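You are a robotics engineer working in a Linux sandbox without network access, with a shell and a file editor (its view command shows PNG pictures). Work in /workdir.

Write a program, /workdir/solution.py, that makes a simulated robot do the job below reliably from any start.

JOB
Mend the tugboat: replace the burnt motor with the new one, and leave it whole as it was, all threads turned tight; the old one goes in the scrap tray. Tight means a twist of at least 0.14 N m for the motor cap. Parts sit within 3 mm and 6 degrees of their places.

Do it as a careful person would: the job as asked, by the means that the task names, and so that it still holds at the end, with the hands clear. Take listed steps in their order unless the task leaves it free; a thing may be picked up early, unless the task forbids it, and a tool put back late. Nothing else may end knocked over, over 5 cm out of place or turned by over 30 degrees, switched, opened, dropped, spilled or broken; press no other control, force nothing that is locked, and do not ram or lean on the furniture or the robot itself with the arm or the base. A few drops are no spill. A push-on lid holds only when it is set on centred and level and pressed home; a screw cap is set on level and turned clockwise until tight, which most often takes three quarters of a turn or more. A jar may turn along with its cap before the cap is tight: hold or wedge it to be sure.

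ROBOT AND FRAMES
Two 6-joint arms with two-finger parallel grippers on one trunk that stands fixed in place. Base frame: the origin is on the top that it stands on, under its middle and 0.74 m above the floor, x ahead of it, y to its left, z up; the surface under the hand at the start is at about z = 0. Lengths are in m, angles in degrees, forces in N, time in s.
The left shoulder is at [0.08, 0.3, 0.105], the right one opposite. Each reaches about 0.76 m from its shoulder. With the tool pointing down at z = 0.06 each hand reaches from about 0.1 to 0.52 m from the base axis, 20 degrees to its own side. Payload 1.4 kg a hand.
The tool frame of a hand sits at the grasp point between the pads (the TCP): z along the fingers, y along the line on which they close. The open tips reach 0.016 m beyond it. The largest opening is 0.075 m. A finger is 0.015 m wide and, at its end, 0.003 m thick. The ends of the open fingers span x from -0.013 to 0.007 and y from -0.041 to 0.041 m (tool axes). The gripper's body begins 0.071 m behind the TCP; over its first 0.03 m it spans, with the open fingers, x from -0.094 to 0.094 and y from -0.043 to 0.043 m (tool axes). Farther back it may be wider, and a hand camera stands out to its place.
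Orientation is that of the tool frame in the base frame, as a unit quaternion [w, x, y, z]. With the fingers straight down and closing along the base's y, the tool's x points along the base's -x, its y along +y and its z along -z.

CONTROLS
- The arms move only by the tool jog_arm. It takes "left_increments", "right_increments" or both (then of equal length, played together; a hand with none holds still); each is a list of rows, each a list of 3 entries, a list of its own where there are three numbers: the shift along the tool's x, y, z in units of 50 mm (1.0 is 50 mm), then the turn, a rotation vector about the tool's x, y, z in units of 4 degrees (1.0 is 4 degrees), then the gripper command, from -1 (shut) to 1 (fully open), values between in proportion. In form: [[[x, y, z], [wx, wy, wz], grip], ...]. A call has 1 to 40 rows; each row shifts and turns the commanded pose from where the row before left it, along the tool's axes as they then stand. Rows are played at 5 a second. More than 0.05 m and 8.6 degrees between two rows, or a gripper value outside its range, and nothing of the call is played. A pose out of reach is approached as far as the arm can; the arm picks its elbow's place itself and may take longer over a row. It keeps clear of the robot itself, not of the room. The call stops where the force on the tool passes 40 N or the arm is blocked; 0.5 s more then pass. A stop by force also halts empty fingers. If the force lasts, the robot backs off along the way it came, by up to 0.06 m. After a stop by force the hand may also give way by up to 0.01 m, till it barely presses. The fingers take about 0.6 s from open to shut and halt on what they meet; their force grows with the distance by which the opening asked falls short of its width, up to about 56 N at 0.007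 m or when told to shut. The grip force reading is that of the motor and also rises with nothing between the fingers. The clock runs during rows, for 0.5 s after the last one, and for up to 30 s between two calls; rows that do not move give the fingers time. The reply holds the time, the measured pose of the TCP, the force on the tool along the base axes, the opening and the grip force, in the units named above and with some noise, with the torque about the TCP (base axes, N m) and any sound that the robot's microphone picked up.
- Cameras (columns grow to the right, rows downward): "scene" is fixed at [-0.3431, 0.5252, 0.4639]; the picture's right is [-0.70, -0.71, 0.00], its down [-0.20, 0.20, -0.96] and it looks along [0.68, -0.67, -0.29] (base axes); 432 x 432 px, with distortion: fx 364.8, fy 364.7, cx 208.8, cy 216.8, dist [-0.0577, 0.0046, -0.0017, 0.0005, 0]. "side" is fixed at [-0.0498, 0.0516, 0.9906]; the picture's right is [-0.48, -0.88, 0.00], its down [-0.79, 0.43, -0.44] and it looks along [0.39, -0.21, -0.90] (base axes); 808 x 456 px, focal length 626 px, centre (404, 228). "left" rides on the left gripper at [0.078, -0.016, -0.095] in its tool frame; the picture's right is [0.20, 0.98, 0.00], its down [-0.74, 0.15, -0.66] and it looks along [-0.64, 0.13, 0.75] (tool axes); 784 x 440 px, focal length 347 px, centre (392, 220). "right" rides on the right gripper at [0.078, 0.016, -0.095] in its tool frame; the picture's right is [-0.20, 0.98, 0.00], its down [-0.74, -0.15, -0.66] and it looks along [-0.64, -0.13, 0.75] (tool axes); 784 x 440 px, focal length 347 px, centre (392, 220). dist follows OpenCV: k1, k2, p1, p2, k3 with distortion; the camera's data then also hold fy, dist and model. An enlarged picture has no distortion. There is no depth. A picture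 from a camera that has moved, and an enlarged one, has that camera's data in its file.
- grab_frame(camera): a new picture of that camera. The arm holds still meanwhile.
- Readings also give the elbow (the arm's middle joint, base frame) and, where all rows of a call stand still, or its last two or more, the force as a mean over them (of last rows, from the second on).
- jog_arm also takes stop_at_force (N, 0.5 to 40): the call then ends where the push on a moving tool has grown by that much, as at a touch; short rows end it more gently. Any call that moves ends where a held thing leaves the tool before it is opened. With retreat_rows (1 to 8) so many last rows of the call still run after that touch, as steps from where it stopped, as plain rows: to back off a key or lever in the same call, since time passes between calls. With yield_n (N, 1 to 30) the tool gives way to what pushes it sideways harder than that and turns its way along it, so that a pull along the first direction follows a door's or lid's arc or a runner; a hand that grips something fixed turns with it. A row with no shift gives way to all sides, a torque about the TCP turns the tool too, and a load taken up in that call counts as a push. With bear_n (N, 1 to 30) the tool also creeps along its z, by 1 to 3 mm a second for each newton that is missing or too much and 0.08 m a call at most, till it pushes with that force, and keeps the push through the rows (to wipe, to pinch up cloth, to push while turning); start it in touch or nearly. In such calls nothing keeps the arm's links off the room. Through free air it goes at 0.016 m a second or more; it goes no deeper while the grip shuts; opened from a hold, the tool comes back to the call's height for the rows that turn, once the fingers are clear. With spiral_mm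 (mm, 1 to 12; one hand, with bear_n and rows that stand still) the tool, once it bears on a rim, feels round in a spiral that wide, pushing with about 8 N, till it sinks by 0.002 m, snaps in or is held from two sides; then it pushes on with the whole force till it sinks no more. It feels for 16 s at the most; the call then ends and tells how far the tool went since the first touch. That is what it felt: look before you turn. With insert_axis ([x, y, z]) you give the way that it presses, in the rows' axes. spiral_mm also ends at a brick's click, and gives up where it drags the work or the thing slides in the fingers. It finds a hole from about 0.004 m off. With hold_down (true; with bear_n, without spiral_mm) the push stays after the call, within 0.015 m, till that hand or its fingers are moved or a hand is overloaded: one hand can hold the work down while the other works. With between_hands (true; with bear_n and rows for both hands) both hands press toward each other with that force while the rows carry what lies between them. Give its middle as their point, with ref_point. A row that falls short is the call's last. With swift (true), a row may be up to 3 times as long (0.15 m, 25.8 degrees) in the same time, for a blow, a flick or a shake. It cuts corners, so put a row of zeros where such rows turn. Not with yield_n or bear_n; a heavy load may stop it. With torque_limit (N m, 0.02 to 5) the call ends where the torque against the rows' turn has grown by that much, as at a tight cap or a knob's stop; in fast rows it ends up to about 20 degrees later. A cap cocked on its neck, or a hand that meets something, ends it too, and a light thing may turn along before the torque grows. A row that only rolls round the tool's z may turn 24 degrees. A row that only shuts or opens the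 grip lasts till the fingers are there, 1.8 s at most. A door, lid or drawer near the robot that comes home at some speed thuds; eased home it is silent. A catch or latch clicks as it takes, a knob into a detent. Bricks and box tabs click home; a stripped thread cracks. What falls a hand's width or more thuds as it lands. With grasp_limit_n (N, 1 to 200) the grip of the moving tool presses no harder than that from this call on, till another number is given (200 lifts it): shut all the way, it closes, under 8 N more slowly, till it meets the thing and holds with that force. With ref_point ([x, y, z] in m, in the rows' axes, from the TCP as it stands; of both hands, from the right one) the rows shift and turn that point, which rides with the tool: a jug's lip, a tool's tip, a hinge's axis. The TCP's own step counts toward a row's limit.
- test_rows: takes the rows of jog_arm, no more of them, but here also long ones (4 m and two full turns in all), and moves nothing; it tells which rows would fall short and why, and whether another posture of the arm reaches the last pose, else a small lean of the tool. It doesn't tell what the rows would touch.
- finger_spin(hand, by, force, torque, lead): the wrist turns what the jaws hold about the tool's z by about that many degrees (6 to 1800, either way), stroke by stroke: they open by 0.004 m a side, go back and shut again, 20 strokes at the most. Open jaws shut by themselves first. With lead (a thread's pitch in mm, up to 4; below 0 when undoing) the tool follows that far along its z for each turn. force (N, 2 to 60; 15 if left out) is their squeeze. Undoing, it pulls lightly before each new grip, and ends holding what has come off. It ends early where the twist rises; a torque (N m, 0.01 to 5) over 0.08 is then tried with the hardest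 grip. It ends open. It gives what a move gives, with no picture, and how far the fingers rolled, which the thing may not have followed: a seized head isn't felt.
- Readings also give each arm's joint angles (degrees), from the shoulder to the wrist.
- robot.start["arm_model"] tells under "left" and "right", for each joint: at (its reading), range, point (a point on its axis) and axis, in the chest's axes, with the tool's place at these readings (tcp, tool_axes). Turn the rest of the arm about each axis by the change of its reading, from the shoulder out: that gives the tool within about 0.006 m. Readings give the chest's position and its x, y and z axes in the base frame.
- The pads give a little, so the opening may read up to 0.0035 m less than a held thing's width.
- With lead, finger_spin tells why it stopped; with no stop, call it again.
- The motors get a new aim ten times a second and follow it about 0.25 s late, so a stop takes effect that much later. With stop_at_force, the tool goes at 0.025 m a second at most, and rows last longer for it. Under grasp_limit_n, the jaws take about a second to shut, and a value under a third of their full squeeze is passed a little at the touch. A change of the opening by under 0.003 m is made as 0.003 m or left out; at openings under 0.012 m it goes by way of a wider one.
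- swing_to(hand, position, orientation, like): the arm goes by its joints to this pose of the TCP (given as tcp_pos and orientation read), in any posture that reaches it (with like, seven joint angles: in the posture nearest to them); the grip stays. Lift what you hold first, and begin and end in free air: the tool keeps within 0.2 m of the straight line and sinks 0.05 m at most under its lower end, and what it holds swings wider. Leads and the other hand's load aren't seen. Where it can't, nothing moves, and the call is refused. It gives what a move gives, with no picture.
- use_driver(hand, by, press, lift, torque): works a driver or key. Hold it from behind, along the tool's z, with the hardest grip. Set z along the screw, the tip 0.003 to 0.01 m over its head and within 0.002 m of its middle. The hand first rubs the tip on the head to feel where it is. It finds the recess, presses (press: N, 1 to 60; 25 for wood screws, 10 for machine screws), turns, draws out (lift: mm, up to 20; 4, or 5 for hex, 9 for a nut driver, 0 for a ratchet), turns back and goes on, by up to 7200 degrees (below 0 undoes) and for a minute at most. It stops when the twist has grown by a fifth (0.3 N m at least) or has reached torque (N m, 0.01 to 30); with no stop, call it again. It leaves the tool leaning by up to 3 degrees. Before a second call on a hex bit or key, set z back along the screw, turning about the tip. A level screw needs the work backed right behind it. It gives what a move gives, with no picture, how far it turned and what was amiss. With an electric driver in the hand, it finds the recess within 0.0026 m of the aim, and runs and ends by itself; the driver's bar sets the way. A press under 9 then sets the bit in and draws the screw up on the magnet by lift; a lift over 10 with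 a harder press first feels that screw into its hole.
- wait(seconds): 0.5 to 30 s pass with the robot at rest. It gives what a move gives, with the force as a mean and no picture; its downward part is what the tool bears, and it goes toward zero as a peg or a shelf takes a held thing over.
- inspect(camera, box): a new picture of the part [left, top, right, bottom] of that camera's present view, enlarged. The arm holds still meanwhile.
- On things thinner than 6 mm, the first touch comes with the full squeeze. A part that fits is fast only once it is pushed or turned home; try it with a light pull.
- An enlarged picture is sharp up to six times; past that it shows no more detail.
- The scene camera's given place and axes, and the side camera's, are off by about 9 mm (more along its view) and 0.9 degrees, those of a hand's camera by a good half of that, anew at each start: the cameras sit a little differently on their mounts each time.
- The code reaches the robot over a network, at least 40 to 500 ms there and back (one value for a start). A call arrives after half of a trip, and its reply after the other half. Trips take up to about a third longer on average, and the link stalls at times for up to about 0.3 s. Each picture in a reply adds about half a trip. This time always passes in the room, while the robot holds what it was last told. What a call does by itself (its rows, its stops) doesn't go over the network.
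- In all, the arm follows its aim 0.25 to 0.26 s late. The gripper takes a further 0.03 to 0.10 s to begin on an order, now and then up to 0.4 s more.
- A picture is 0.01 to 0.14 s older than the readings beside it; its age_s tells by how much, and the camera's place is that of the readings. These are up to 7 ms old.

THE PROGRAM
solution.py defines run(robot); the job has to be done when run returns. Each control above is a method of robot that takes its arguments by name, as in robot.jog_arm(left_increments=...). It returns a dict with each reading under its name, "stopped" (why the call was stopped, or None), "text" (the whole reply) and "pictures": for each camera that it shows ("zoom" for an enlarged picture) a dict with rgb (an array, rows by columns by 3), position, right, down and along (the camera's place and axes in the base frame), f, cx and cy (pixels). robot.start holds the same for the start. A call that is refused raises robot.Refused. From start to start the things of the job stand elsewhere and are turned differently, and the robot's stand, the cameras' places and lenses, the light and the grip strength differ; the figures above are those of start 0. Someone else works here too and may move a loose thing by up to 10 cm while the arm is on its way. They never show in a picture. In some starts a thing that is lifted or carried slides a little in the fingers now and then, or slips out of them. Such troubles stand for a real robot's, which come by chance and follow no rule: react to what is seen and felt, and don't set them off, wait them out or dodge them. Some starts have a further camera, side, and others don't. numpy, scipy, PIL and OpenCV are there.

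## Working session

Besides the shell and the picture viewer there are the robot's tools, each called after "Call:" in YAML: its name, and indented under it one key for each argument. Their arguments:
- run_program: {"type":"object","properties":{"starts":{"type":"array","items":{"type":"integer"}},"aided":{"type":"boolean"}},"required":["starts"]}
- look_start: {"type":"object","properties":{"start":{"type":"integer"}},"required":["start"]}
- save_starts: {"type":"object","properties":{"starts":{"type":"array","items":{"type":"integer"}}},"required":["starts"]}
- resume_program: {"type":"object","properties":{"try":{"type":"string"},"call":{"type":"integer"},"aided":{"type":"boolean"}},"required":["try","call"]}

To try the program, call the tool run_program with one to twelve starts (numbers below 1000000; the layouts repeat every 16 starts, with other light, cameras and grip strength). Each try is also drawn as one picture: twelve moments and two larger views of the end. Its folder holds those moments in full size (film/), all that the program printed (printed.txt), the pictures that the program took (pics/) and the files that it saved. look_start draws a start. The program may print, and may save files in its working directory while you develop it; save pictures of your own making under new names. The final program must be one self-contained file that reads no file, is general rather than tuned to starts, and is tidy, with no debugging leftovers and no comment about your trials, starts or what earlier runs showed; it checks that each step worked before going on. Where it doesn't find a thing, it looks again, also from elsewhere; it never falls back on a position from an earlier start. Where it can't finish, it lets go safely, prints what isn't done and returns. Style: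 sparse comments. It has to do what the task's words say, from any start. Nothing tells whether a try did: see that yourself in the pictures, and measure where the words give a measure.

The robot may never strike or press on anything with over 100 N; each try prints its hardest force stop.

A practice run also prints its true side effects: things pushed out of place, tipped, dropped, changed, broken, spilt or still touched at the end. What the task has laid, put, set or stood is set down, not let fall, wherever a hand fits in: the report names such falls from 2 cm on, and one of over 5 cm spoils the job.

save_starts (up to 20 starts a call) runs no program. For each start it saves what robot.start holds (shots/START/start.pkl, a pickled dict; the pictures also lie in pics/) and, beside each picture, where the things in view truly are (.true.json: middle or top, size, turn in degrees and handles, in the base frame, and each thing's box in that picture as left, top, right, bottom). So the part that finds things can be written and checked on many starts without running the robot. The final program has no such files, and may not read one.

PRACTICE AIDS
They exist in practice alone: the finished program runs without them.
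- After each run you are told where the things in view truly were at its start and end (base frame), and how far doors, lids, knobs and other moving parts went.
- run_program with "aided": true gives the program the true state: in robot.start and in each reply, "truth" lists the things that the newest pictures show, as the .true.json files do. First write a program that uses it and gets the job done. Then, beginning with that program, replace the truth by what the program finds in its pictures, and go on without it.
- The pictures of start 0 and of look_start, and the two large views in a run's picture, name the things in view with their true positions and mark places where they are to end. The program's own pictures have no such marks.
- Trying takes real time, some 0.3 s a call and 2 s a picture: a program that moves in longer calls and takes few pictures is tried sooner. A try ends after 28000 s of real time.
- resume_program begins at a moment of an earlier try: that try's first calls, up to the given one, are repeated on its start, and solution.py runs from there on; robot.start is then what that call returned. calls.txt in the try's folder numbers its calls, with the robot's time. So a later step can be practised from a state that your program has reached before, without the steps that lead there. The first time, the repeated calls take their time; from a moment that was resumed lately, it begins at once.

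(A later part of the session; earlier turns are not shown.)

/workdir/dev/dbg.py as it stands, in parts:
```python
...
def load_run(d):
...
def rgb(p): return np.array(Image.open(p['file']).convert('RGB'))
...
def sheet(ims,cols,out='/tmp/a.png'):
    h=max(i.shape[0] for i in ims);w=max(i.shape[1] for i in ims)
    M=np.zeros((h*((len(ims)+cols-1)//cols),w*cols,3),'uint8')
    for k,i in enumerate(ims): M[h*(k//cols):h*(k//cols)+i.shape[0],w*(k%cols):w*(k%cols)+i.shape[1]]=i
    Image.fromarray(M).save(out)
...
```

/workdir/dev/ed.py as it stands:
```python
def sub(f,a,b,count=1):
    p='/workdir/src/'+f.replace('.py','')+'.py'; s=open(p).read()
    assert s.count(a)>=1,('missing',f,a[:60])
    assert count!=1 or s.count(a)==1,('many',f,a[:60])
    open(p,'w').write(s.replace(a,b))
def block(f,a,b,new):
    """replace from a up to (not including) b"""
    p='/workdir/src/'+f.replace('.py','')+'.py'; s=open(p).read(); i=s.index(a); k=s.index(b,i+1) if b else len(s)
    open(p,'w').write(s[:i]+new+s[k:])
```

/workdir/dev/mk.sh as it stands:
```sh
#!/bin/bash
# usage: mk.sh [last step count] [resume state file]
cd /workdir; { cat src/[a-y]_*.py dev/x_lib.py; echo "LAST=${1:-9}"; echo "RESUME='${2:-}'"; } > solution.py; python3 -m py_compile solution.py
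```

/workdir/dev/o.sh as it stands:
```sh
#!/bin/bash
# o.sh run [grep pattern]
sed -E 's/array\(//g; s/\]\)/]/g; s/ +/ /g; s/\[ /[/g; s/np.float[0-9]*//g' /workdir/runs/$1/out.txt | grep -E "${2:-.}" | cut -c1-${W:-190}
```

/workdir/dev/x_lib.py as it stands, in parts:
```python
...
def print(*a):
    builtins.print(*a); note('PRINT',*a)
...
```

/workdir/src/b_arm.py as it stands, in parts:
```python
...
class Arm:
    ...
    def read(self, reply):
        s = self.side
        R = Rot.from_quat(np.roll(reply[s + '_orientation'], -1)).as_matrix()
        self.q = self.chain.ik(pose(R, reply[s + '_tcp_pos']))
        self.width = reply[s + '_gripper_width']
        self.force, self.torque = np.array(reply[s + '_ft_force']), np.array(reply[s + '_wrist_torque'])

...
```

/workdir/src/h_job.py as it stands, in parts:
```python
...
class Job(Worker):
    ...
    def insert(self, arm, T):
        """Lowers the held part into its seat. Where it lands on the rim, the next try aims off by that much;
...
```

```bash
cd /workdir; W=150 dev/o.sh 065_start165; grep -h "shade" runs/064_start165/out.txt; python3 - <<'E'
exec(open('/workdir/dev/dbg.py').read()); QUIET=True
run='064_start165'; log,pics=load_run(run)
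sheet([rgb(p) for l,_,p in pics if l['n'] in(170,175,180,181)],2)
E
```

```text
[0] look [0.34 -0.03 0. ] right 0.13 [37. -0. 79. 82. 79. 114.]
[2] see boat 0.97 388 [1.2 -1. -2.6 -1.6 -6.4 -0.1]
[2] search burnt motor [(0.24, [336., -108.]), (0.24, [254., -133.]), (0.24, [303., -197.]), (0.18, [62., -201.]), (0.17, [100., -201.]), (0.15, [458.
[3] try burnt motor 0.44 44
[4] try burnt motor 0.71 36
[5] try burnt motor 0.4 30
[5] look [0.25 0.04 -0. ] right 0.14 [37. -23. 98. 80. 62. 114.]
[7] see boat 0.87 314 [-1.4 -1.1 -0.4 -1.3 -0.3 2.9]
[7] search burnt motor [(0.23, [251., -175.]), (0.23, [278., -99.]), (0.22, [326., -200.]), (0.21, [297., -198.]), (0.2, [266., 157.]), (0.19, [51., -
[8] try burnt motor 0.6 86
[9] try burnt motor 0.22 23
[10] try burnt motor 0.34 41
[10] look [0.32 -0.14 -0. ] right 0.12 [16. -14. 113. 73. 74. 109.]
[12] see boat 0.96 44 [-0.5 -0.6 -0.1 -4.7 2.7 -2.9]
[12] search burnt motor [(0.22, [304., -181.]), (0.21, [269., -204.]), (0.21, [252., -133.]), (0.2, [479., -102.]), (0.19, [334., -134.]), (0.16, [66.
[13] try burnt motor 0.77 150
[13] shade burnt motor 0.21211122
[13] see burnt motor 0.77 150 [1.6 1.8 -0.4 41.8 2.1 -1.5]
[13] choose burnt motor right 23 20 3.8 1.6 25
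[16] see burnt motor 0.86 118 [0.5 -0.6 0. 8.5 9.9 -1.5]
[17] see tray 0.92 120 [-0.8 1.1 -2. -1.9 17.5 31.2]
[19] see burnt motor 0.85 115 [0.8 1.7 -0.7 -2. -0. -2.3]
[19] steer burnt motor [0.02 -0.22 -0.4 ] 0.5
[21] see burnt motor 0.9 156 [-0.9 12.8 -0.2 9.7 3.5 -4. ]
[21] steer burnt motor [-0.5 11.88 -1.14] 0.7
[23] see burnt motor 0.92 137 [0.1 0.1 0.3 4.1 2.2 0.5]
[23] steer burnt motor [0.23 -0.05 0.4 ] 0.2
[24] clasp burnt motor 0.0339 0.0349
[26] measure burnt motor 0.89 125 [-0.9 0.1 -0.4 4.2 95.9 1.9]
[26] target burnt motor 2.3 [311.65 -153.37 16.45]
[28] see tray 0.95 120 [-4.8 -0.9 -1. -2.5 -1.9 -15.5]
[29] measure burnt motor 0.95 134 [0.9 0. -0.3 1.4 -70.4 0.5]
[31] set burnt motor [1.04 -1. 0.55 -4.68 -0.79 -1.36] [-0.5 1.6 9.3]
[35] see burnt motor 0.87 168 [0.8 0.9 0.4 -3.6 18. 0.5]
[10] shade new motor 0.8802829
[181] shade burnt motor 0.22537106
```

View /tmp/a.png

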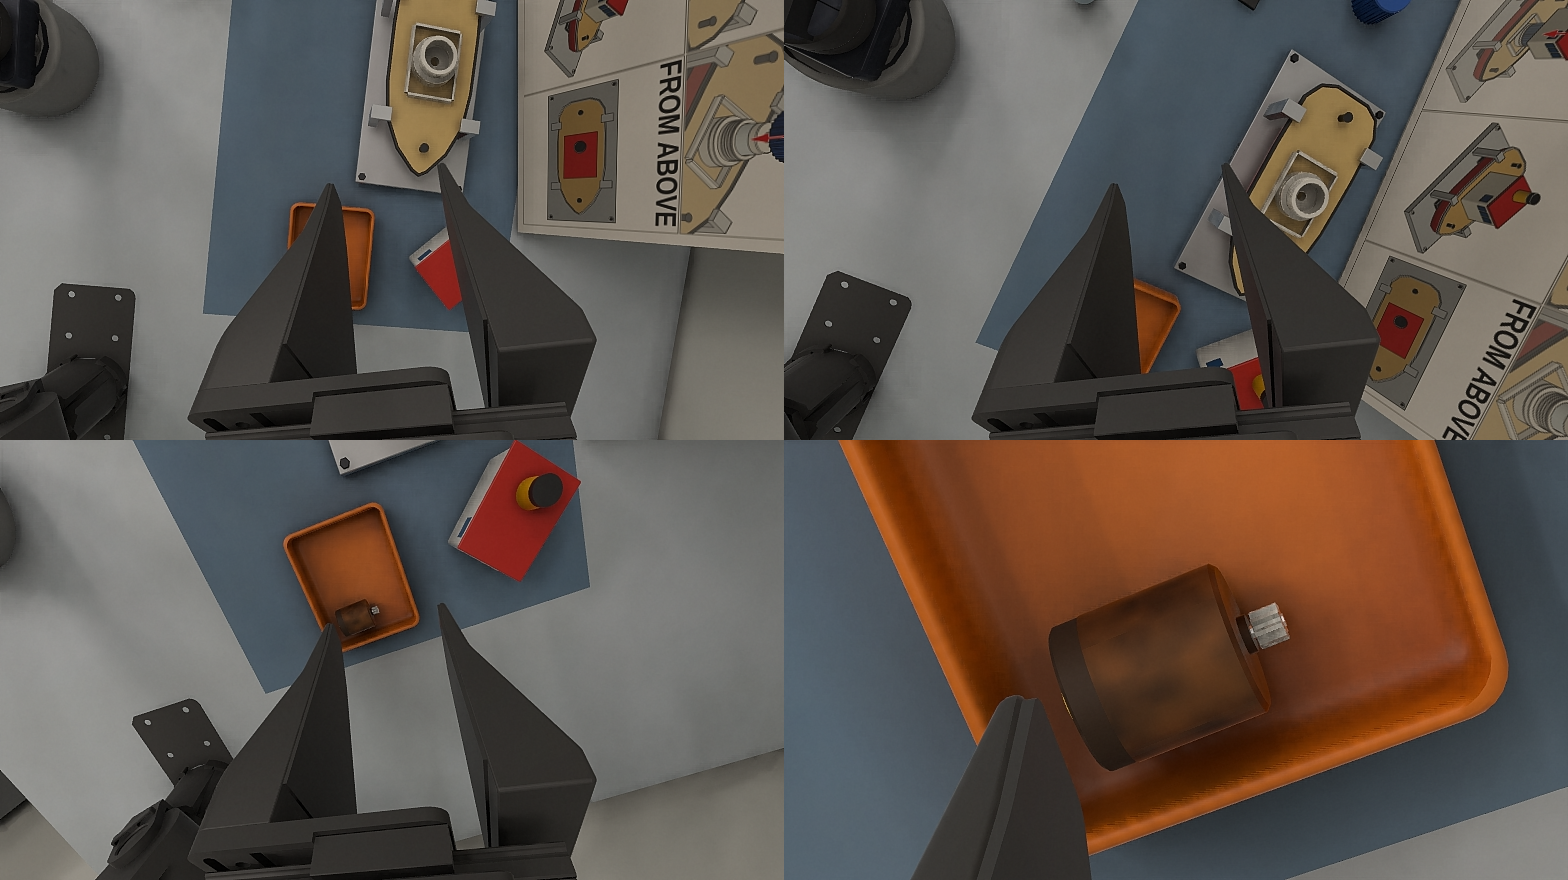

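```bash
cd /workdir; grep -H "slipped" runs/*/printed.txt | sed 's#runs/##; s#/printed.txt:Trying again: the##; s# slipped.*##' | tr '\n' ';'; echo; ls -d runs/0[3-6]*_start* | wc -l; grep -h "Trying again" runs/04[67]_*/printed.txt runs/05[1-4]_*/printed.txt runs/064_*/printed.txt | sort | uniq -c | sort -rn; dev/mk.sh
```

```text
038_start15 cabin;038_start15 cap;038_start15 burnt motor;038_start15 burnt motor;038_start19 cabin;038_start19 cap;038_start19 burnt motor;038_start19 burnt motor;038_start19 new motor;038_start19 cap;038_start19 cabin;038_start22 cabin;038_start22 cap;038_start22 burnt motor;039_start10 cabin;039_start10 cap;039_start10 burnt motor;039_start15 cabin;039_start15 cap;039_start15 burnt motor;039_start15 burnt motor;039_start15 new motor;039_start15 cap;039_start15 cabin;039_start22 cabin;039_start22 cap;039_start22 burnt motor;039_start22 new motor;039_start5 cabin;039_start5 cap;039_start5 burnt motor;039_start5 burnt motor;039_start5 new motor;039_start5 cap;039_start5 cabin;040_start98 burnt motor;051_start122 burnt motor;051_start122 new motor;051_start131 burnt motor;052_start144 new motor;053_start150 new motor;064_start165 burnt motor;
137
      9 Trying again: the hand would meet the robot.
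      6 Trying again: the new motor is not where it was.
      6 Trying again: the fingers missed the burnt motor.
      6 Trying again: the cabin is not where it was.
      3 Trying again: the new motor slipped out of the fingers.
      3 Trying again: the cap is not where it was.
      3 Trying again: the burnt motor slipped out of the fingers.
      2 Trying again: the boat could not be made out.
      1 Trying again: the burnt motor is not where it was.
      1 Trying again: the arm was stopped on its way.
      1 Trying again: something is in the way.
      1 Trying again: a pose is out of reach.
```

Call:
run_program:
  starts: [170,171,173,174,176,177,178,179,180,181,182,184]

```text
start 170: the program ran to its end; ended at 706 s after 388 calls; force stops 0; side effects: none; picture: runs/066_start170/film.png
truly, at the start (base frame, m): new motor middle [0.355, 0.186, 0.012], turned 174.0 degrees; boat cabin middle [0.347, 0.04, 0.08], turned -90.0 degrees; scrap tray top [0.277, -0.145, 0.004], turned -90.0 degrees; push pin middle [0.407, 0.431, 0.017], turned -90.0 degrees; drive link middle [0.374, 0.432, 0.017], turned -90.0 degrees; link stand middle [0.387, 0.458, 0.009], turned -90.0 degrees; leaflet middle [0.53, 0.133, 0.133], turned -90.0 degrees; drive motor middle [0.294, 0.43, 0.008], turned -94.0 degrees; push pin middle [0.407, 0.485, 0.017], turned -90.0 degrees; drive link middle [0.374, 0.486, 0.017], turned -90.0 degrees; scrap tray middle [0.277, -0.145, 0.011], turned -90.0 degrees; motor stand middle [0.227, 0.2, 0.006], turned -90.0 degrees; drive cover middle [0.217, 0.39, 0.006], turned -87.0 degrees; drive motor middle [0.294, 0.49, 0.008], turned -84.0 degrees; drive cover middle [0.217, 0.48, 0.006], turned -94.0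 degrees; leaflet middle [0.581, 0.63, 0.133], turned -90.0 degrees
truly, at the end (base frame, m): new motor middle [0.347, 0.04, 0.063], turned 94.0 degrees; motor cap middle [0.347, 0.04, 0.071], turned -82.0 degrees; boat cabin middle [0.347, 0.04, 0.08], turned -90.0 degrees; burnt motor middle [0.282, -0.144, 0.022], turned -150.0 degrees; scrap tray top [0.277, -0.145, 0.004], turned -90.0 degrees; drive cover middle [0.217, 0.39, 0.006], turned -87.0 degrees; motor stand middle [0.227, 0.2, 0.006], turned -90.0 degrees; drive motor middle [0.294, 0.43, 0.008], turned -94.0 degrees; scrap tray middle [0.277, -0.145, 0.011], turned -90.0 degrees; drive cover middle [0.217, 0.48, 0.006], turned -94.0 degrees; drive link middle [0.374, 0.432, 0.017], turned -90.0 degrees; drive motor middle [0.294, 0.49, 0.008], turned -84.0 degrees; drive link middle [0.374, 0.486, 0.017], turned -90.0 degrees; link stand middle [0.387, 0.458, 0.009], turned -90.0 degrees; push pin middle [0.407, 0.485, 0.017], turned -90.0 degrees; leaflet middle [0.53, 0.133, 0.133], turned -90.0 degrees
The tugboat is mended.

start 171: the program ran to its end; ended at 816 s after 494 calls; force stops 0; side effects: none; picture: runs/066_start171/film.png
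truly, at the start (base frame, m): new motor middle [0.375, 0.164, 0.018], turned -129.0 degrees; boat cabin middle [0.397, -0.01, 0.08], turned -90.0 degrees; scrap tray top [0.327, -0.195, 0.004], turned -90.0 degrees; drive link middle [0.424, 0.382, 0.017], turned -90.0 degrees; push pin middle [0.457, 0.381, 0.017], turned -90.0 degrees; drive motor middle [0.344, 0.38, 0.008], turned -94.0 degrees; link stand middle [0.437, 0.408, 0.009], turned -90.0 degrees; scrap tray middle [0.327, -0.195, 0.011], turned -90.0 degrees; drive link middle [0.424, 0.436, 0.017], turned -90.0 degrees; drive cover middle [0.267, 0.34, 0.006], turned -87.0 degrees; push pin middle [0.457, 0.435, 0.017], turned -90.0 degrees; drive motor middle [0.344, 0.44, 0.008], turned -84.0 degrees; motor stand middle [0.277, 0.15, 0.006], turned -90.0 degrees; leaflet middle [0.602, -0.085, 0.133], turned -91.0 degrees; leaflet middle [0.631, 0.58, 0.133], turned -90.0 degrees
truly, at the end (base frame, m): new motor middle [0.397, -0.01, 0.063], turned -157.0 degrees; motor cap middle [0.397, -0.01, 0.071], turned -126.0 degrees; boat cabin middle [0.397, -0.01, 0.08], turned -91.0 degrees; burnt motor middle [0.333, -0.194, 0.022], turned -135.0 degrees; scrap tray top [0.331, -0.193, 0.004], turned -90.0 degrees; drive cover middle [0.267, 0.34, 0.006], turned -87.0 degrees; drive motor middle [0.344, 0.38, 0.008], turned -94.0 degrees; scrap tray middle [0.331, -0.193, 0.011], turned -90.0 degrees; motor stand middle [0.277, 0.15, 0.006], turned -90.0 degrees; drive link middle [0.424, 0.382, 0.017], turned -90.0 degrees; drive link middle [0.424, 0.436, 0.017], turned -90.0 degrees; link stand middle [0.437, 0.408, 0.009], turned -90.0 degrees; push pin middle [0.457, 0.435, 0.017], turned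 -90.0 degrees; leaflet middle [0.602, -0.085, 0.133], turned -91.0 degrees
The tugboat is mended.

start 173: the program ran to its end; ended at 747 s after 499 calls; force stops 0; side effects: none; picture: runs/066_start173/film.png
truly, at the start (base frame, m): new motor middle [0.301, 0.113, 0.012], turned 92.0 degrees; boat cabin middle [0.397, 0.09, 0.08], turned -90.0 degrees; scrap tray top [0.327, -0.095, 0.004], turned -90.0 degrees; motor stand middle [0.277, 0.25, 0.006], turned -90.0 degrees; drive link middle [0.424, 0.482, 0.017], turned -90.0 degrees; push pin middle [0.457, 0.481, 0.017], turned -90.0 degrees; drive motor middle [0.344, 0.48, 0.008], turned -94.0 degrees; drive cover middle [0.267, 0.44, 0.006], turned -87.0 degrees; leaflet middle [0.607, 0.167, 0.133], turned -94.0 degrees; scrap tray middle [0.327, -0.095, 0.011], turned -90.0 degrees; link stand middle [0.437, 0.508, 0.009], turned -90.0 degrees; drive link middle [0.424, 0.536, 0.017], turned -90.0 degrees; push pin middle [0.457, 0.535, 0.017], turned -90.0 degrees; drive motor middle [0.344, 0.54, 0.008], turned -84.0 degrees; drive cover middle [0.267, 0.53, 0.006], turned -94.0 degrees; leaflet middle [0.631, 0.68, 0.133], turned -90.0 degrees
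truly, at the end (base frame, m): new motor middle [0.397, 0.09, 0.063], turned -4.0 degrees; motor cap middle [0.397, 0.09, 0.071], turned -111.0 degrees; boat cabin middle [0.397, 0.09, 0.08], turned -90.0 degrees; burnt motor middle [0.333, -0.093, 0.022], turned -151.0 degrees; scrap tray top [0.327, -0.095, 0.004], turned -90.0 degrees; motor stand middle [0.277, 0.25, 0.006], turned -90.0 degrees; drive cover middle [0.267, 0.44, 0.006], turned -87.0 degrees; drive motor middle [0.344, 0.48, 0.008], turned -94.0 degrees; drive cover middle [0.267, 0.53, 0.006], turned -94.0 degrees; scrap tray middle [0.327, -0.095, 0.011], turned -90.0 degrees; drive link middle [0.424, 0.482, 0.017], turned -90.0 degrees; drive motor middle [0.344, 0.54, 0.008], turned -84.0 degrees; push pin middle [0.457, 0.481, 0.017], turned -90.0 degrees; link stand middle [0.437, 0.508, 0.009], turned -90.0 degrees; drive link middle [0.424, 0.536, 0.017], turned -90.0 degrees; push pin middle [0.457, 0.535, 0.017], turned -90.0 degrees
The tugboat is mended.

start 174: the program ran to its end; ended at 614 s after 355 calls; force stops 0; side effects: none; picture: runs/066_start174/film.png
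truly, at the start (base frame, m): new motor middle [0.211, -0.148, 0.012], turned 101.0 degrees; boat cabin middle [0.297, -0.11, 0.08], turned -90.0 degrees; scrap tray top [0.227, -0.295, 0.004], turned -90.0 degrees; push pin middle [0.357, 0.281, 0.017], turned -90.0 degrees; push pin middle [0.357, 0.335, 0.017], turned -90.0 degrees; drive link middle [0.324, 0.282, 0.017], turned -90.0 degrees; link stand middle [0.337, 0.308, 0.009], turned -90.0 degrees; drive link middle [0.324, 0.336, 0.017], turned -90.0 degrees; drive motor middle [0.244, 0.28, 0.008], turned -94.0 degrees; drive motor middle [0.244, 0.34, 0.008], turned -84.0 degrees; leaflet middle [0.511, -0.12, 0.133], turned -88.0 degrees; scrap tray middle [0.227, -0.295, 0.011], turned -90.0 degrees; leaflet middle [0.531, 0.48, 0.133], turned -90.0 degrees; drive cover middle [0.167, 0.33, 0.006], turned -94.0 degrees; drive cover middle [0.167, 0.24, 0.006], turned -87.0 degrees; motor stand middle [0.177, 0.05, 0.006], turned -90.0 degrees
truly, at the end (base frame, m): new motor middle [0.297, -0.11, 0.063], turned -72.0 degrees; motor cap middle [0.297, -0.11, 0.071], turned -68.0 degrees; boat cabin middle [0.297, -0.11, 0.08], turned -90.0 degrees; burnt motor middle [0.229, -0.296, 0.022], turned -164.0 degrees; scrap tray top [0.227, -0.295, 0.004], turned -90.0 degrees; drive motor middle [0.244, 0.28, 0.008], turned -94.0 degrees; scrap tray middle [0.227, -0.295, 0.011], turned -90.0 degrees; drive motor middle [0.244, 0.34, 0.008], turned -84.0 degrees; drive cover middle [0.167, 0.33, 0.006], turned -94.0 degrees; drive cover middle [0.167, 0.24, 0.006], turned -87.0 degrees; drive link middle [0.324, 0.282, 0.017], turned -90.0 degrees; drive link middle [0.324, 0.336, 0.017], turned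 -90.0 degrees; push pin middle [0.357, 0.281, 0.017], turned -90.0 degrees; link stand middle [0.337, 0.308, 0.009], turned -90.0 degrees; push pin middle [0.357, 0.335, 0.017], turned -90.0 degrees; motor stand middle [0.177, 0.05, 0.006], turned -90.0 degrees
The tugboat is mended.

start 176: the program ran to its end; ended at 809 s after 393 calls; force stops 0; side effects: none; picture: runs/066_start176/film.png
truly, at the start (base frame, m): new motor middle [0.337, 0.005, 0.012], turned -49.0 degrees; boat cabin middle [0.297, -0.16, 0.08], turned -90.0 degrees; scrap tray top [0.227, -0.345, 0.004], turned -90.0 degrees; push pin middle [0.357, 0.285, 0.017], turned -90.0 degrees; push pin middle [0.357, 0.231, 0.017], turned -90.0 degrees; drive link middle [0.324, 0.286, 0.017], turned -90.0 degrees; link stand middle [0.337, 0.258, 0.009], turned -90.0 degrees; drive link middle [0.324, 0.232, 0.017], turned -90.0 degrees; leaflet middle [0.507, -0.14, 0.133], turned -86.0 degrees; leaflet middle [0.531, 0.43, 0.133], turned -90.0 degrees; drive motor middle [0.244, 0.29, 0.008], turned -84.0 degrees; scrap tray middle [0.227, -0.345, 0.011], turned -90.0 degrees; drive cover middle [0.167, 0.28, 0.006], turned -94.0 degrees; motor stand middle [0.177, 0.0, 0.006], turned -90.0 degrees
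truly, at the end (base frame, m): new motor middle [0.297, -0.16, 0.063], turned 108.0 degrees; motor cap middle [0.297, -0.16, 0.071], turned -6.0 degrees; boat cabin middle [0.297, -0.16, 0.08], turned -90.0 degrees; burnt motor middle [0.228, -0.344, 0.022], turned -90.0 degrees; scrap tray top [0.227, -0.345, 0.004], turned -90.0 degrees; drive motor middle [0.244, 0.29, 0.008], turned -84.0 degrees; drive cover middle [0.167, 0.28, 0.006], turned -94.0 degrees; scrap tray middle [0.227, -0.345, 0.011], turned -90.0 degrees; drive motor middle [0.244, 0.23, 0.008], turned -94.0 degrees; drive link middle [0.324, 0.286, 0.017], turned -90.0 degrees; drive link middle [0.324, 0.232, 0.017], turned -90.0 degrees; push pin middle [0.357, 0.285, 0.017], turned -90.0 degrees; link stand middle [0.337, 0.258, 0.009], turned -90.0 degrees; push pin middle [0.357, 0.231, 0.017], turned -90.0 degrees; leaflet middle [0.507, -0.14, 0.133], turned -86.0 degrees; leaflet middle [0.531, 0.43, 0.133], turned -90.0 degrees
The tugboat is mended.

start 177: the program ran to its end; ended at 740 s after 383 calls; force stops 0; side effects: none; picture: runs/066_start177/film.png
truly, at the start (base frame, m): new motor middle [0.138, -0.001, 0.012], turned -52.0 degrees; boat cabin middle [0.297, -0.11, 0.08], turned -90.0 degrees; scrap tray top [0.194, -0.107, 0.004], turned 93.0 degrees; push pin middle [0.357, 0.281, 0.017], turned -90.0 degrees; push pin middle [0.357, 0.335, 0.017], turned -90.0 degrees; drive link middle [0.324, 0.282, 0.017], turned -90.0 degrees; link stand middle [0.337, 0.308, 0.009], turned -90.0 degrees; drive link middle [0.324, 0.336, 0.017], turned -90.0 degrees; drive motor middle [0.244, 0.28, 0.008], turned -94.0 degrees; drive motor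 middle [0.244, 0.34, 0.008], turned -84.0 degrees; leaflet middle [0.531, 0.48, 0.133], turned -90.0 degrees; drive cover middle [0.167, 0.33, 0.006], turned -94.0 degrees; drive cover middle [0.167, 0.24, 0.006], turned -87.0 degrees; scrap tray middle [0.194, -0.107, 0.011], turned 93.0 degrees; leaflet middle [0.516, -0.015, 0.133], turned -92.0 degrees; motor stand middle [0.177, 0.05, 0.006], turned -90.0 degrees
truly, at the end (base frame, m): new motor middle [0.297, -0.11, 0.063], turned 34.0 degrees; motor cap middle [0.297, -0.11, 0.071], turned -7.0 degrees; boat cabin middle [0.297, -0.11, 0.08], turned -90.0 degrees; burnt motor middle [0.195, -0.103, 0.022], turned -12.0 degrees; scrap tray top [0.194, -0.107, 0.004], turned 93.0 degrees; drive motor middle [0.244, 0.28, 0.008], turned -94.0 degrees; drive motor middle [0.244, 0.34, 0.008], turned -84.0 degrees; drive cover middle [0.167, 0.33, 0.006], turned -94.0 degrees; drive cover middle [0.167, 0.24, 0.006], turned -87.0 degrees; drive link middle [0.324, 0.282, 0.017], turned -90.0 degrees; drive link middle [0.324, 0.336, 0.017], turned -90.0 degrees; link stand middle [0.337, 0.308, 0.009], turned -90.0 degrees; push pin middle [0.357, 0.335, 0.017], turned -90.0 degrees; scrap tray middle [0.194, -0.107, 0.011], turned 93.0 degrees; motor stand middle [0.177, 0.05, 0.006], turned -90.0 degrees; leaflet middle [0.531, 0.48, 0.133], turned -90.0 degrees
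The tugboat is mended.

start 178: the program ran to its end; ended at 777 s after 390 calls; force stops 0; side effects: none; picture: runs/066_start178/film.png
truly, at the start (base frame, m): new motor middle [0.073, 0.104, 0.018], turned 86.0 degrees; boat cabin middle [0.217, 0.132, 0.08], turned -45.0 degrees; scrap tray top [0.298, -0.048, 0.004], turned -45.0 degrees; leaflet middle [0.395, 0.236, 0.133], turned -57.0 degrees; scrap tray middle [0.298, -0.048, 0.011], turned -45.0 degrees
truly, at the end (base frame, m): new motor middle [0.217, 0.132, 0.063], turned -166.0 degrees; motor cap middle [0.217, 0.132, 0.071], turned -24.0 degrees; boat cabin middle [0.217, 0.132, 0.08], turned -45.0 degrees; burnt motor middle [0.298, -0.052, 0.022], turned -90.0 degrees; scrap tray top [0.298, -0.048, 0.004], turned -45.0 degrees; leaflet middle [0.395, 0.236, 0.133], turned -57.0 degrees; motor stand middle [0.019, 0.161, 0.006], turned -45.0 degrees; scrap tray middle [0.298, -0.048, 0.011], turned -45.0 degrees; push pin middle [-0.017, 0.451, 0.017], turned -45.0 degrees; drive link middle [-0.041, 0.428, 0.017], turned -45.0 degrees; link stand middle [-0.05, 0.456, 0.009], turned -45.0 degrees; drive motor middle [-0.096, 0.371, 0.008], turned -49.0 degrees; push pin middle [-0.055, 0.489, 0.017], turned -45.0 degrees; drive link middle [-0.079, 0.467, 0.017], turned -45.0 degrees; drive cover middle [-0.123, 0.287, 0.006], turned -42.0 degrees; drive motor middle [-0.138, 0.413, 0.008], turned -39.0 degrees
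Trying again: the new motor is not where it was.
The tugboat is mended.

start 179: the program ran to its end; ended at 809 s after 400 calls; force stops 0; side effects: none; picture: runs/066_start179/film.png
truly, at the start (base frame, m): new motor middle [0.328, 0.027, 0.018], turned -168.0 degrees; boat cabin middle [0.397, 0.09, 0.08], turned -90.0 degrees; scrap tray top [0.327, -0.095, 0.004], turned -90.0 degrees; motor stand middle [0.277, 0.25, 0.006], turned -90.0 degrees; drive link middle [0.424, 0.482, 0.017], turned -90.0 degrees; push pin middle [0.457, 0.481, 0.017], turned -90.0 degrees; drive motor middle [0.344, 0.48, 0.008], turned -94.0 degrees; drive cover middle [0.267, 0.44, 0.006], turned -87.0 degrees; scrap tray middle [0.327, -0.095, 0.011], turned -90.0 degrees; link stand middle [0.437, 0.508, 0.009], turned -90.0 degrees; drive link middle [0.424, 0.536, 0.017], turned -90.0 degrees; push pin middle [0.457, 0.535, 0.017], turned -90.0 degrees; drive motor middle [0.344, 0.54, 0.008], turned -84.0 degrees; leaflet middle [0.599, 0.0, 0.133], turned -92.0 degrees; leaflet middle [0.631, 0.68, 0.133], turned -90.0 degrees
truly, at the end (base frame, m): new motor middle [0.397, 0.09, 0.063], turned -167.0 degrees; motor cap middle [0.397, 0.09, 0.071], turned -6.0 degrees; boat cabin middle [0.397, 0.09, 0.08], turned -90.0 degrees; burnt motor middle [0.333, -0.093, 0.022], turned -150.0 degrees; scrap tray top [0.327, -0.095, 0.004], turned -90.0 degrees; motor stand middle [0.277, 0.25, 0.006], turned -90.0 degrees; drive cover middle [0.267, 0.44, 0.006], turned -87.0 degrees; scrap tray middle [0.327, -0.095, 0.011], turned -90.0 degrees; link stand middle [0.437, 0.508, 0.009], turned -90.0 degrees; drive link middle [0.424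, 0.536, 0.017], turned -90.0 degrees; push pin middle [0.457, 0.535, 0.017], turned -90.0 degrees
The tugboat is mended.

start 180: the program ran to its end; ended at 761 s after 485 calls; force stops 0; side effects: none; picture: runs/066_start180/film.png
truly, at the start (base frame, m): new motor middle [0.169, 0.207, 0.018], turned 82.0 degrees; boat cabin middle [0.397, -0.01, 0.08], turned -90.0 degrees; scrap tray top [0.327, -0.195, 0.004], turned -90.0 degrees; drive link middle [0.424, 0.382, 0.017], turned -90.0 degrees; push pin middle [0.457, 0.381, 0.017], turned -90.0 degrees; drive motor middle [0.344, 0.38, 0.008], turned -94.0 degrees; link stand middle [0.437, 0.408, 0.009], turned -90.0 degrees; scrap tray middle [0.327, -0.195, 0.011], turned -90.0 degrees; drive cover middle [0.267, 0.34, 0.006], turned -87.0 degrees; drive link middle [0.424, 0.436, 0.017], turned -90.0 degrees; push pin middle [0.457, 0.435, 0.017], turned -90.0 degrees; drive motor middle [0.344, 0.44, 0.008], turned -84.0 degrees; motor stand middle [0.277, 0.15, 0.006], turned -90.0 degrees; drive cover middle [0.267, 0.43, 0.006], turned -94.0 degrees; leaflet middle [0.611, 0.058, 0.133], turned -88.0 degrees; leaflet middle [0.631, 0.58, 0.133], turned -90.0 degrees
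truly, at the end (base frame, m): new motor middle [0.397, -0.01, 0.063], turned 170.0 degrees; motor cap middle [0.397, -0.01, 0.071], turned -96.0 degrees; boat cabin middle [0.397, -0.01, 0.08], turned -90.0 degrees; burnt motor middle [0.33, -0.195, 0.022], turned -135.0 degrees; scrap tray top [0.327, -0.195, 0.004], turned -90.0 degrees; drive cover middle [0.267, 0.34, 0.006], turned -87.0 degrees; drive cover middle [0.267, 0.43, 0.006], turned -94.0 degrees; scrap tray middle [0.327, -0.195, 0.011], turned -90.0 degrees; drive motor middle [0.344, 0.38, 0.008], turned -94.0 degrees; motor stand middle [0.277, 0.15, 0.006], turned -90.0 degrees; drive motor middle [0.344, 0.44, 0.008], turned -84.0 degrees; drive link middle [0.424, 0.382, 0.017], turned -90.0 degrees; drive link middle [0.424, 0.436, 0.017], turned -90.0 degrees; push pin middle [0.457, 0.381, 0.017], turned -90.0 degrees; link stand middle [0.437, 0.408, 0.009], turned -90.0 degrees; push pin middle [0.457, 0.435, 0.017], turned -90.0 degrees
The tugboat is mended.

start 181: the program ran to its end; ended at 776 s after 448 calls; force stops 0; side effects: none; picture: runs/066_start181/film.png
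truly, at the start (base frame, m): new motor middle [0.116, 0.103, 0.018], turned 30.0 degrees; boat cabin middle [0.347, 0.04, 0.08], turned -90.0 degrees; scrap tray top [0.277, -0.145, 0.004], turned -90.0 degrees; push pin middle [0.407, 0.431, 0.017], turned -90.0 degrees; drive link middle [0.374, 0.432, 0.017], turned -90.0 degrees; link stand middle [0.387, 0.458, 0.009], turned -90.0 degrees; drive motor middle [0.294, 0.43, 0.008], turned -94.0 degrees; push pin middle [0.407, 0.485, 0.017], turned -90.0 degrees; leaflet middle [0.536, 0.119, 0.133], turned -81.0 degrees; drive link middle [0.374, 0.486, 0.017], turned -90.0 degrees; scrap tray middle [0.277, -0.145, 0.011], turned -90.0 degrees; motor stand middle [0.227, 0.2, 0.006], turned -90.0 degrees; drive cover middle [0.217, 0.39, 0.006], turned -87.0 degrees; drive motor middle [0.294, 0.49, 0.008], turned -84.0 degrees; drive cover middle [0.217, 0.48, 0.006], turned -94.0 degrees; leaflet middle [0.581, 0.63, 0.133], turned -90.0 degrees
truly, at the end (base frame, m): new motor middle [0.347, 0.04, 0.063], turned -83.0 degrees; motor cap middle [0.347, 0.04, 0.071], turned -23.0 degrees; boat cabin middle [0.347, 0.04, 0.08], turned -90.0 degrees; burnt motor middle [0.283, -0.143, 0.022], turned -150.0 degrees; scrap tray top [0.278, -0.145, 0.004], turned -90.0 degrees; drive cover middle [0.217, 0.39, 0.006], turned -87.0 degrees; motor stand middle [0.227, 0.2, 0.006], turned -90.0 degrees; drive motor middle [0.294, 0.43, 0.008], turned -94.0 degrees; scrap tray middle [0.278, -0.145, 0.011], turned -90.0 degrees; drive cover middle [0.217, 0.48, 0.006], turned -94.0 degrees; drive link middle [0.374, 0.432, 0.017], turned -90.0 degrees; link stand middle [0.387, 0.458, 0.009], turned -90.0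 degrees; leaflet middle [0.536, 0.119, 0.133], turned -81.0 degrees
Trying again: the new motor slipped out of the fingers.
The tugboat is mended.

start 182: the program ran to its end; ended at 694 s after 443 calls; force stops 0; side effects: none; picture: runs/066_start182/film.png
truly, at the start (base frame, m): new motor middle [0.307, 0.181, 0.018], turned 24.0 degrees; boat cabin middle [0.297, -0.01, 0.08], turned -90.0 degrees; scrap tray top [0.227, -0.195, 0.004], turned -90.0 degrees; push pin middle [0.357, 0.381, 0.017], turned -90.0 degrees; drive link middle [0.324, 0.382, 0.017], turned -90.0 degrees; scrap tray middle [0.227, -0.195, 0.011], turned -90.0 degrees; link stand middle [0.337, 0.408, 0.009], turned -90.0 degrees; push pin middle [0.357, 0.435, 0.017], turned -90.0 degrees; drive link middle [0.324, 0.436, 0.017], turned -90.0 degrees; drive motor middle [0.244, 0.38, 0.008], turned -94.0 degrees; leaflet middle [0.482, -0.136, 0.133], turned -100.0 degrees; drive motor middle [0.244, 0.44, 0.008], turned -84.0 degrees; drive cover middle [0.167, 0.34, 0.006], turned -87.0 degrees; motor stand middle [0.177, 0.15, 0.006], turned -90.0 degrees; drive cover middle [0.167, 0.43, 0.006], turned -94.0 degrees; leaflet middle [0.531, 0.58, 0.133], turned -90.0 degrees
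truly, at the end (base frame, m): new motor middle [0.297, -0.01, 0.063], turned -50.0 degrees; boat cabin middle [0.297, -0.01, 0.08], turned -90.0 degrees; burnt motor middle [0.227, -0.196, 0.022], turned -135.0 degrees; scrap tray top [0.227, -0.195, 0.004], turned -90.0 degrees; drive cover middle [0.167, 0.34, 0.006], turned -87.0 degrees; drive motor middle [0.244, 0.38, 0.008], turned -94.0 degrees; scrap tray middle [0.227, -0.195, 0.011], turned -90.0 degrees; drive link middle [0.324, 0.382, 0.017], turned -90.0 degrees; drive cover middle [0.167, 0.43, 0.006], turned -94.0 degrees; drive motor middle [0.244, 0.44, 0.008], turned -84.0 degrees; push pin middle [0.357, 0.381, 0.017], turned -90.0 degrees; drive link middle [0.324, 0.436, 0.017], turned -90.0 degrees; motor stand middle [0.177, 0.15, 0.006], turned -90.0 degrees; link stand middle [0.337, 0.408, 0.009], turned -90.0 degrees; push pin middle [0.357, 0.435, 0.017], turned -90.0 degrees; leaflet middle [0.482, -0.136, 0.133], turned -100.0 degrees
Trying again: the cabin is not where it was.
The tugboat is mended.

start 184: the program ran to its end; ended at 928 s after 433 calls; force stops 0; side effects: none; picture: runs/066_start184/film.png
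truly, at the start (base frame, m): new motor middle [0.082, 0.009, 0.018], turned 37.0 degrees; boat cabin middle [0.247, 0.04, 0.08], turned -90.0 degrees; scrap tray top [0.177, -0.145, 0.004], turned -90.0 degrees; push pin middle [0.307, 0.431, 0.017], turned -90.0 degrees; drive link middle [0.274, 0.432, 0.017], turned -90.0 degrees; link stand middle [0.287, 0.458, 0.009], turned -90.0 degrees; drive link middle [0.274, 0.486, 0.017], turned -90.0 degrees; drive motor middle [0.194, 0.43, 0.008], turned -94.0 degrees; scrap tray middle [0.177, -0.145, 0.011], turned -90.0 degrees; leaflet middle [0.485, -0.01, 0.133], turned -87.0 degrees; drive motor middle [0.194, 0.49, 0.008], turned -84.0 degrees; motor stand middle [0.127, 0.2, 0.006], turned -90.0 degrees; drive cover middle [0.117, 0.39, 0.006], turned -87.0 degrees; leaflet middle [0.481, 0.63, 0.133], turned -90.0 degrees; drive cover middle [0.117, 0.48, 0.006], turned -94.0 degrees
truly, at the end (base frame, m): new motor middle [0.247, 0.04, 0.063], turned 51.0 degrees; motor cap middle [0.247, 0.04, 0.071], turned -157.0 degrees; boat cabin middle [0.247, 0.04, 0.08], turned -90.0 degrees; burnt motor middle [0.175, -0.144, 0.022], turned -90.0 degrees; scrap tray top [0.177, -0.144, 0.004], turned -90.0 degrees; drive link middle [0.274, 0.432, 0.017], turned -90.0 degrees; drive motor middle [0.194, 0.43, 0.008], turned -94.0 degrees; drive cover middle [0.117, 0.39, 0.006], turned -87.0 degrees; push pin middle [0.307, 0.431, 0.017], turned -90.0 degrees; motor stand middle [0.127, 0.2, 0.006], turned -90.0 degrees; link stand middle [0.287, 0.458, 0.009], turned -90.0 degrees; scrap tray middle [0.177, -0.144, 0.011], turned -90.0 degrees; drive link middle [0.274, 0.486, 0.017], turned -90.0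 degrees; drive motor middle [0.194, 0.49, 0.008], turned -84.0 degrees; drive cover middle [0.117, 0.48, 0.006], turned -94.0 degrees; leaflet middle [0.485, -0.01, 0.133], turned -87.0 degrees
Trying again: the hand would meet the robot.
Trying again: the hand would meet the robot.
Trying again: the hand would meet the robot.
Trying again: the hand would meet the robot.
The tugboat is mended.
```

```bash
cd /workdir; cp -r src src_066; grep -h "heard" runs/06[46]_*/out.txt runs/05[12]_*/out.txt | grep robot: | sed 's/^\[[0-9]*\] *//' | cut -c1-110 | sort | uniq -c; python3 - <<'E'
import re,glob,numpy as np
for d in sorted(glob.glob('/workdir/runs/06[46]_*')):
    try: t=open(d+'/out.txt').read()
    except Exception: continue
    z=np.array([float(m.split()[2]) for m in re.findall(r'stroked -1 \S+ \S+ \[(.*?)\]',t)])
    base=np.median(z[:-4]); h=re.findall(r'seated cap (\S+)\n',t)
    print(d[-12:],'free %.2f (max %.2f)'%(base,z[:-4].max()),'last',z[-3:].round(2),'net %.2f'%(z[-2:].max()-base),'height %.1f'%float(h[-1]))
E
grep -H -B3 "fingers missed" runs/04[67]_*/out.txt runs/05[1-4]_*/out.txt runs/06[46]_*/out.txt | grep clasp | cut -c6-; grep -c "would meet the robot" runs/*_start{104,120,136,152,168,184}/printed.txt; W=150 dev/o.sh 066_start184 | sed -n '/STEP put the new/,/STEP screw/p' | grep -E "choose|PRINT|robot:|clasp|target|set |insert"
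```

```text
     47 robot: heard: pop
     46 robot: heard: snap
      1 robot: heard: snap | stops so far: 1, the hardest at 40 N
064_start160 free 0.14 (max 0.19) last [0.17 0.31 0.53] net 0.39 height 0.3
064_start161 free 0.12 (max 0.17) last [0.1  0.3  0.62] net 0.49 height 0.2
064_start163 free 0.11 (max 0.16) last [0.13 0.27 0.54] net 0.43 height 0.4
064_start164 free 0.13 (max 0.19) last [0.16 0.19 0.49] net 0.36 height 0.5
064_start165 free 0.11 (max 0.15) last [0.11 0.28 0.68] net 0.57 height 0.5
064_start166 free 0.14 (max 0.18) last [0.13 0.32 0.66] net 0.52 height 0.5
064_start167 free 0.13 (max 0.19) last [0.15 0.33 0.47] net 0.34 height 0.5
064_start168 free 0.11 (max 0.16) last [0.12 0.28 0.57] net 0.46 height 0.8
064_start169 free 0.14 (max 0.18) last [0.12 0.37 0.58] net 0.44 height 0.3
064_start172 free 0.14 (max 0.19) last [0.15 0.26 0.66] net 0.53 height 0.1
064_start175 free 0.14 (max 0.21) last [0.14 0.33 0.47] net 0.33 height 0.4
066_start170 free 0.14 (max 0.16) last [0.15 0.27 0.65] net 0.51 height 0.0
066_start171 free 0.15 (max 0.19) last [0.14 0.23 0.66] net 0.51 height 0.4
066_start173 free 0.13 (max 0.17) last [0.1  0.29 0.74] net 0.61 height 0.2
066_start174 free 0.13 (max 0.20) last [0.15 0.33 0.69] net 0.56 height 0.4
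066_start176 free 0.14 (max 0.20) last [0.18 0.35 0.5 ] net 0.36 height 0.5
066_start177 free 0.11 (max 0.16) last [0.13 0.31 0.7 ] net 0.59 height 0.3
066_start178 free 0.12 (max 0.15) last [0.14 0.34 0.5 ] net 0.38 height 0.8
066_start179 free 0.12 (max 0.15) last [0.13 0.31 0.61] net 0.49 height 0.4
066_start180 free 0.13 (max 0.18) last [0.14 0.34 0.49] net 0.36 height 0.5
066_start181 free 0.12 (max 0.17) last [0.19 0.31 0.49] net 0.37 height 0.4
066_start182 free 0.14 (max 0.18) last [0.16 0.36 0.64] net 0.50 height 0.5
066_start184 free 0.13 (max 0.18) last [0.13 0.34 0.54] net 0.41 height 0.4
046_start101/out.txt-[213] clasp burnt motor 0.0316 0.0242
046_start101/out.txt-[243] clasp burnt motor 0.0309 0.024
047_start116/out.txt-[167] clasp burnt motor 0.0305 0.0242
051_start152/out.txt-[153] clasp burnt motor 0.0307 0.0244
052_start141/out.txt-[218] clasp burnt motor 0.0317 0.0242
064_start168/out.txt-[142] clasp burnt motor 0.0309 0.0242
runs/046_start104/printed.txt:2
runs/050_start104/printed.txt:0
runs/047_start120/printed.txt:7
runs/048_start120/printed.txt:0
runs/049_start120/printed.txt:0
runs/051_start136/printed.txt:0
runs/051_start152/printed.txt:0
runs/064_start168/printed.txt:0
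runs/066_start184/printed.txt:4
[189] choose new motor right 10 0 10.3 8.9 1
[195] robot: right hand out of reach, approached as far as the arm can: row 2 (row 2: the arm would meet the robot's body; short by 0.004 m and 0.0 de
[195] PRINT Trying again: the hand would meet the robot.
[197] choose new motor left 15 0 11.4 10.2 1
[206] robot: left hand out of reach, approached as far as the arm can: row 3 (row 3: the arm would meet the robot's body; short by 0.01 m and 1.0 degr
[206] PRINT Trying again: the hand would meet the robot.
[208] choose new motor right 22 4 12.5 9.3 1
[215] robot: right hand out of reach, approached as far as the arm can: row 1 (row 1: the arm would meet the robot's body; short by 0.005 m and 1.0 de
[215] PRINT Trying again: the hand would meet the robot.
[217] choose new motor left 2 4 14.1 10.1 1
[224] robot: left hand out of reach, approached as far as the arm can: row 1 (row 1: the arm would meet the robot's body; short by 0.012 m and 1.0 deg
[224] PRINT Trying again: the hand would meet the robot.
[226] choose new motor left 15 13 19.9 18.5 1
[237] clasp new motor 0.0226 0.024
[239] target new motor 1.5 [239.29 38.67 45.4 ]
[251] insert new motor [0. 0.] [0.82 0.01] 12.5 [-0.7 0.2 4.9]
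[254] insert new motor pressed 6.8 [0.5 -1.4 4.4]
[257] insert new motor lowered 0.4 [0. 0. 5.]
```

```bash
cd /workdir; python3 - <<'E'
import sys; sys.path.insert(0,'dev')
from ed import sub
sub('h_job',"for _ in range(14):","for _ in range(20):")
sub('h_job',"except (Trouble, robot.Refused) as trouble:","except Exception as trouble:",2)
E
dev/mk.sh
```

```text
(no output)
```

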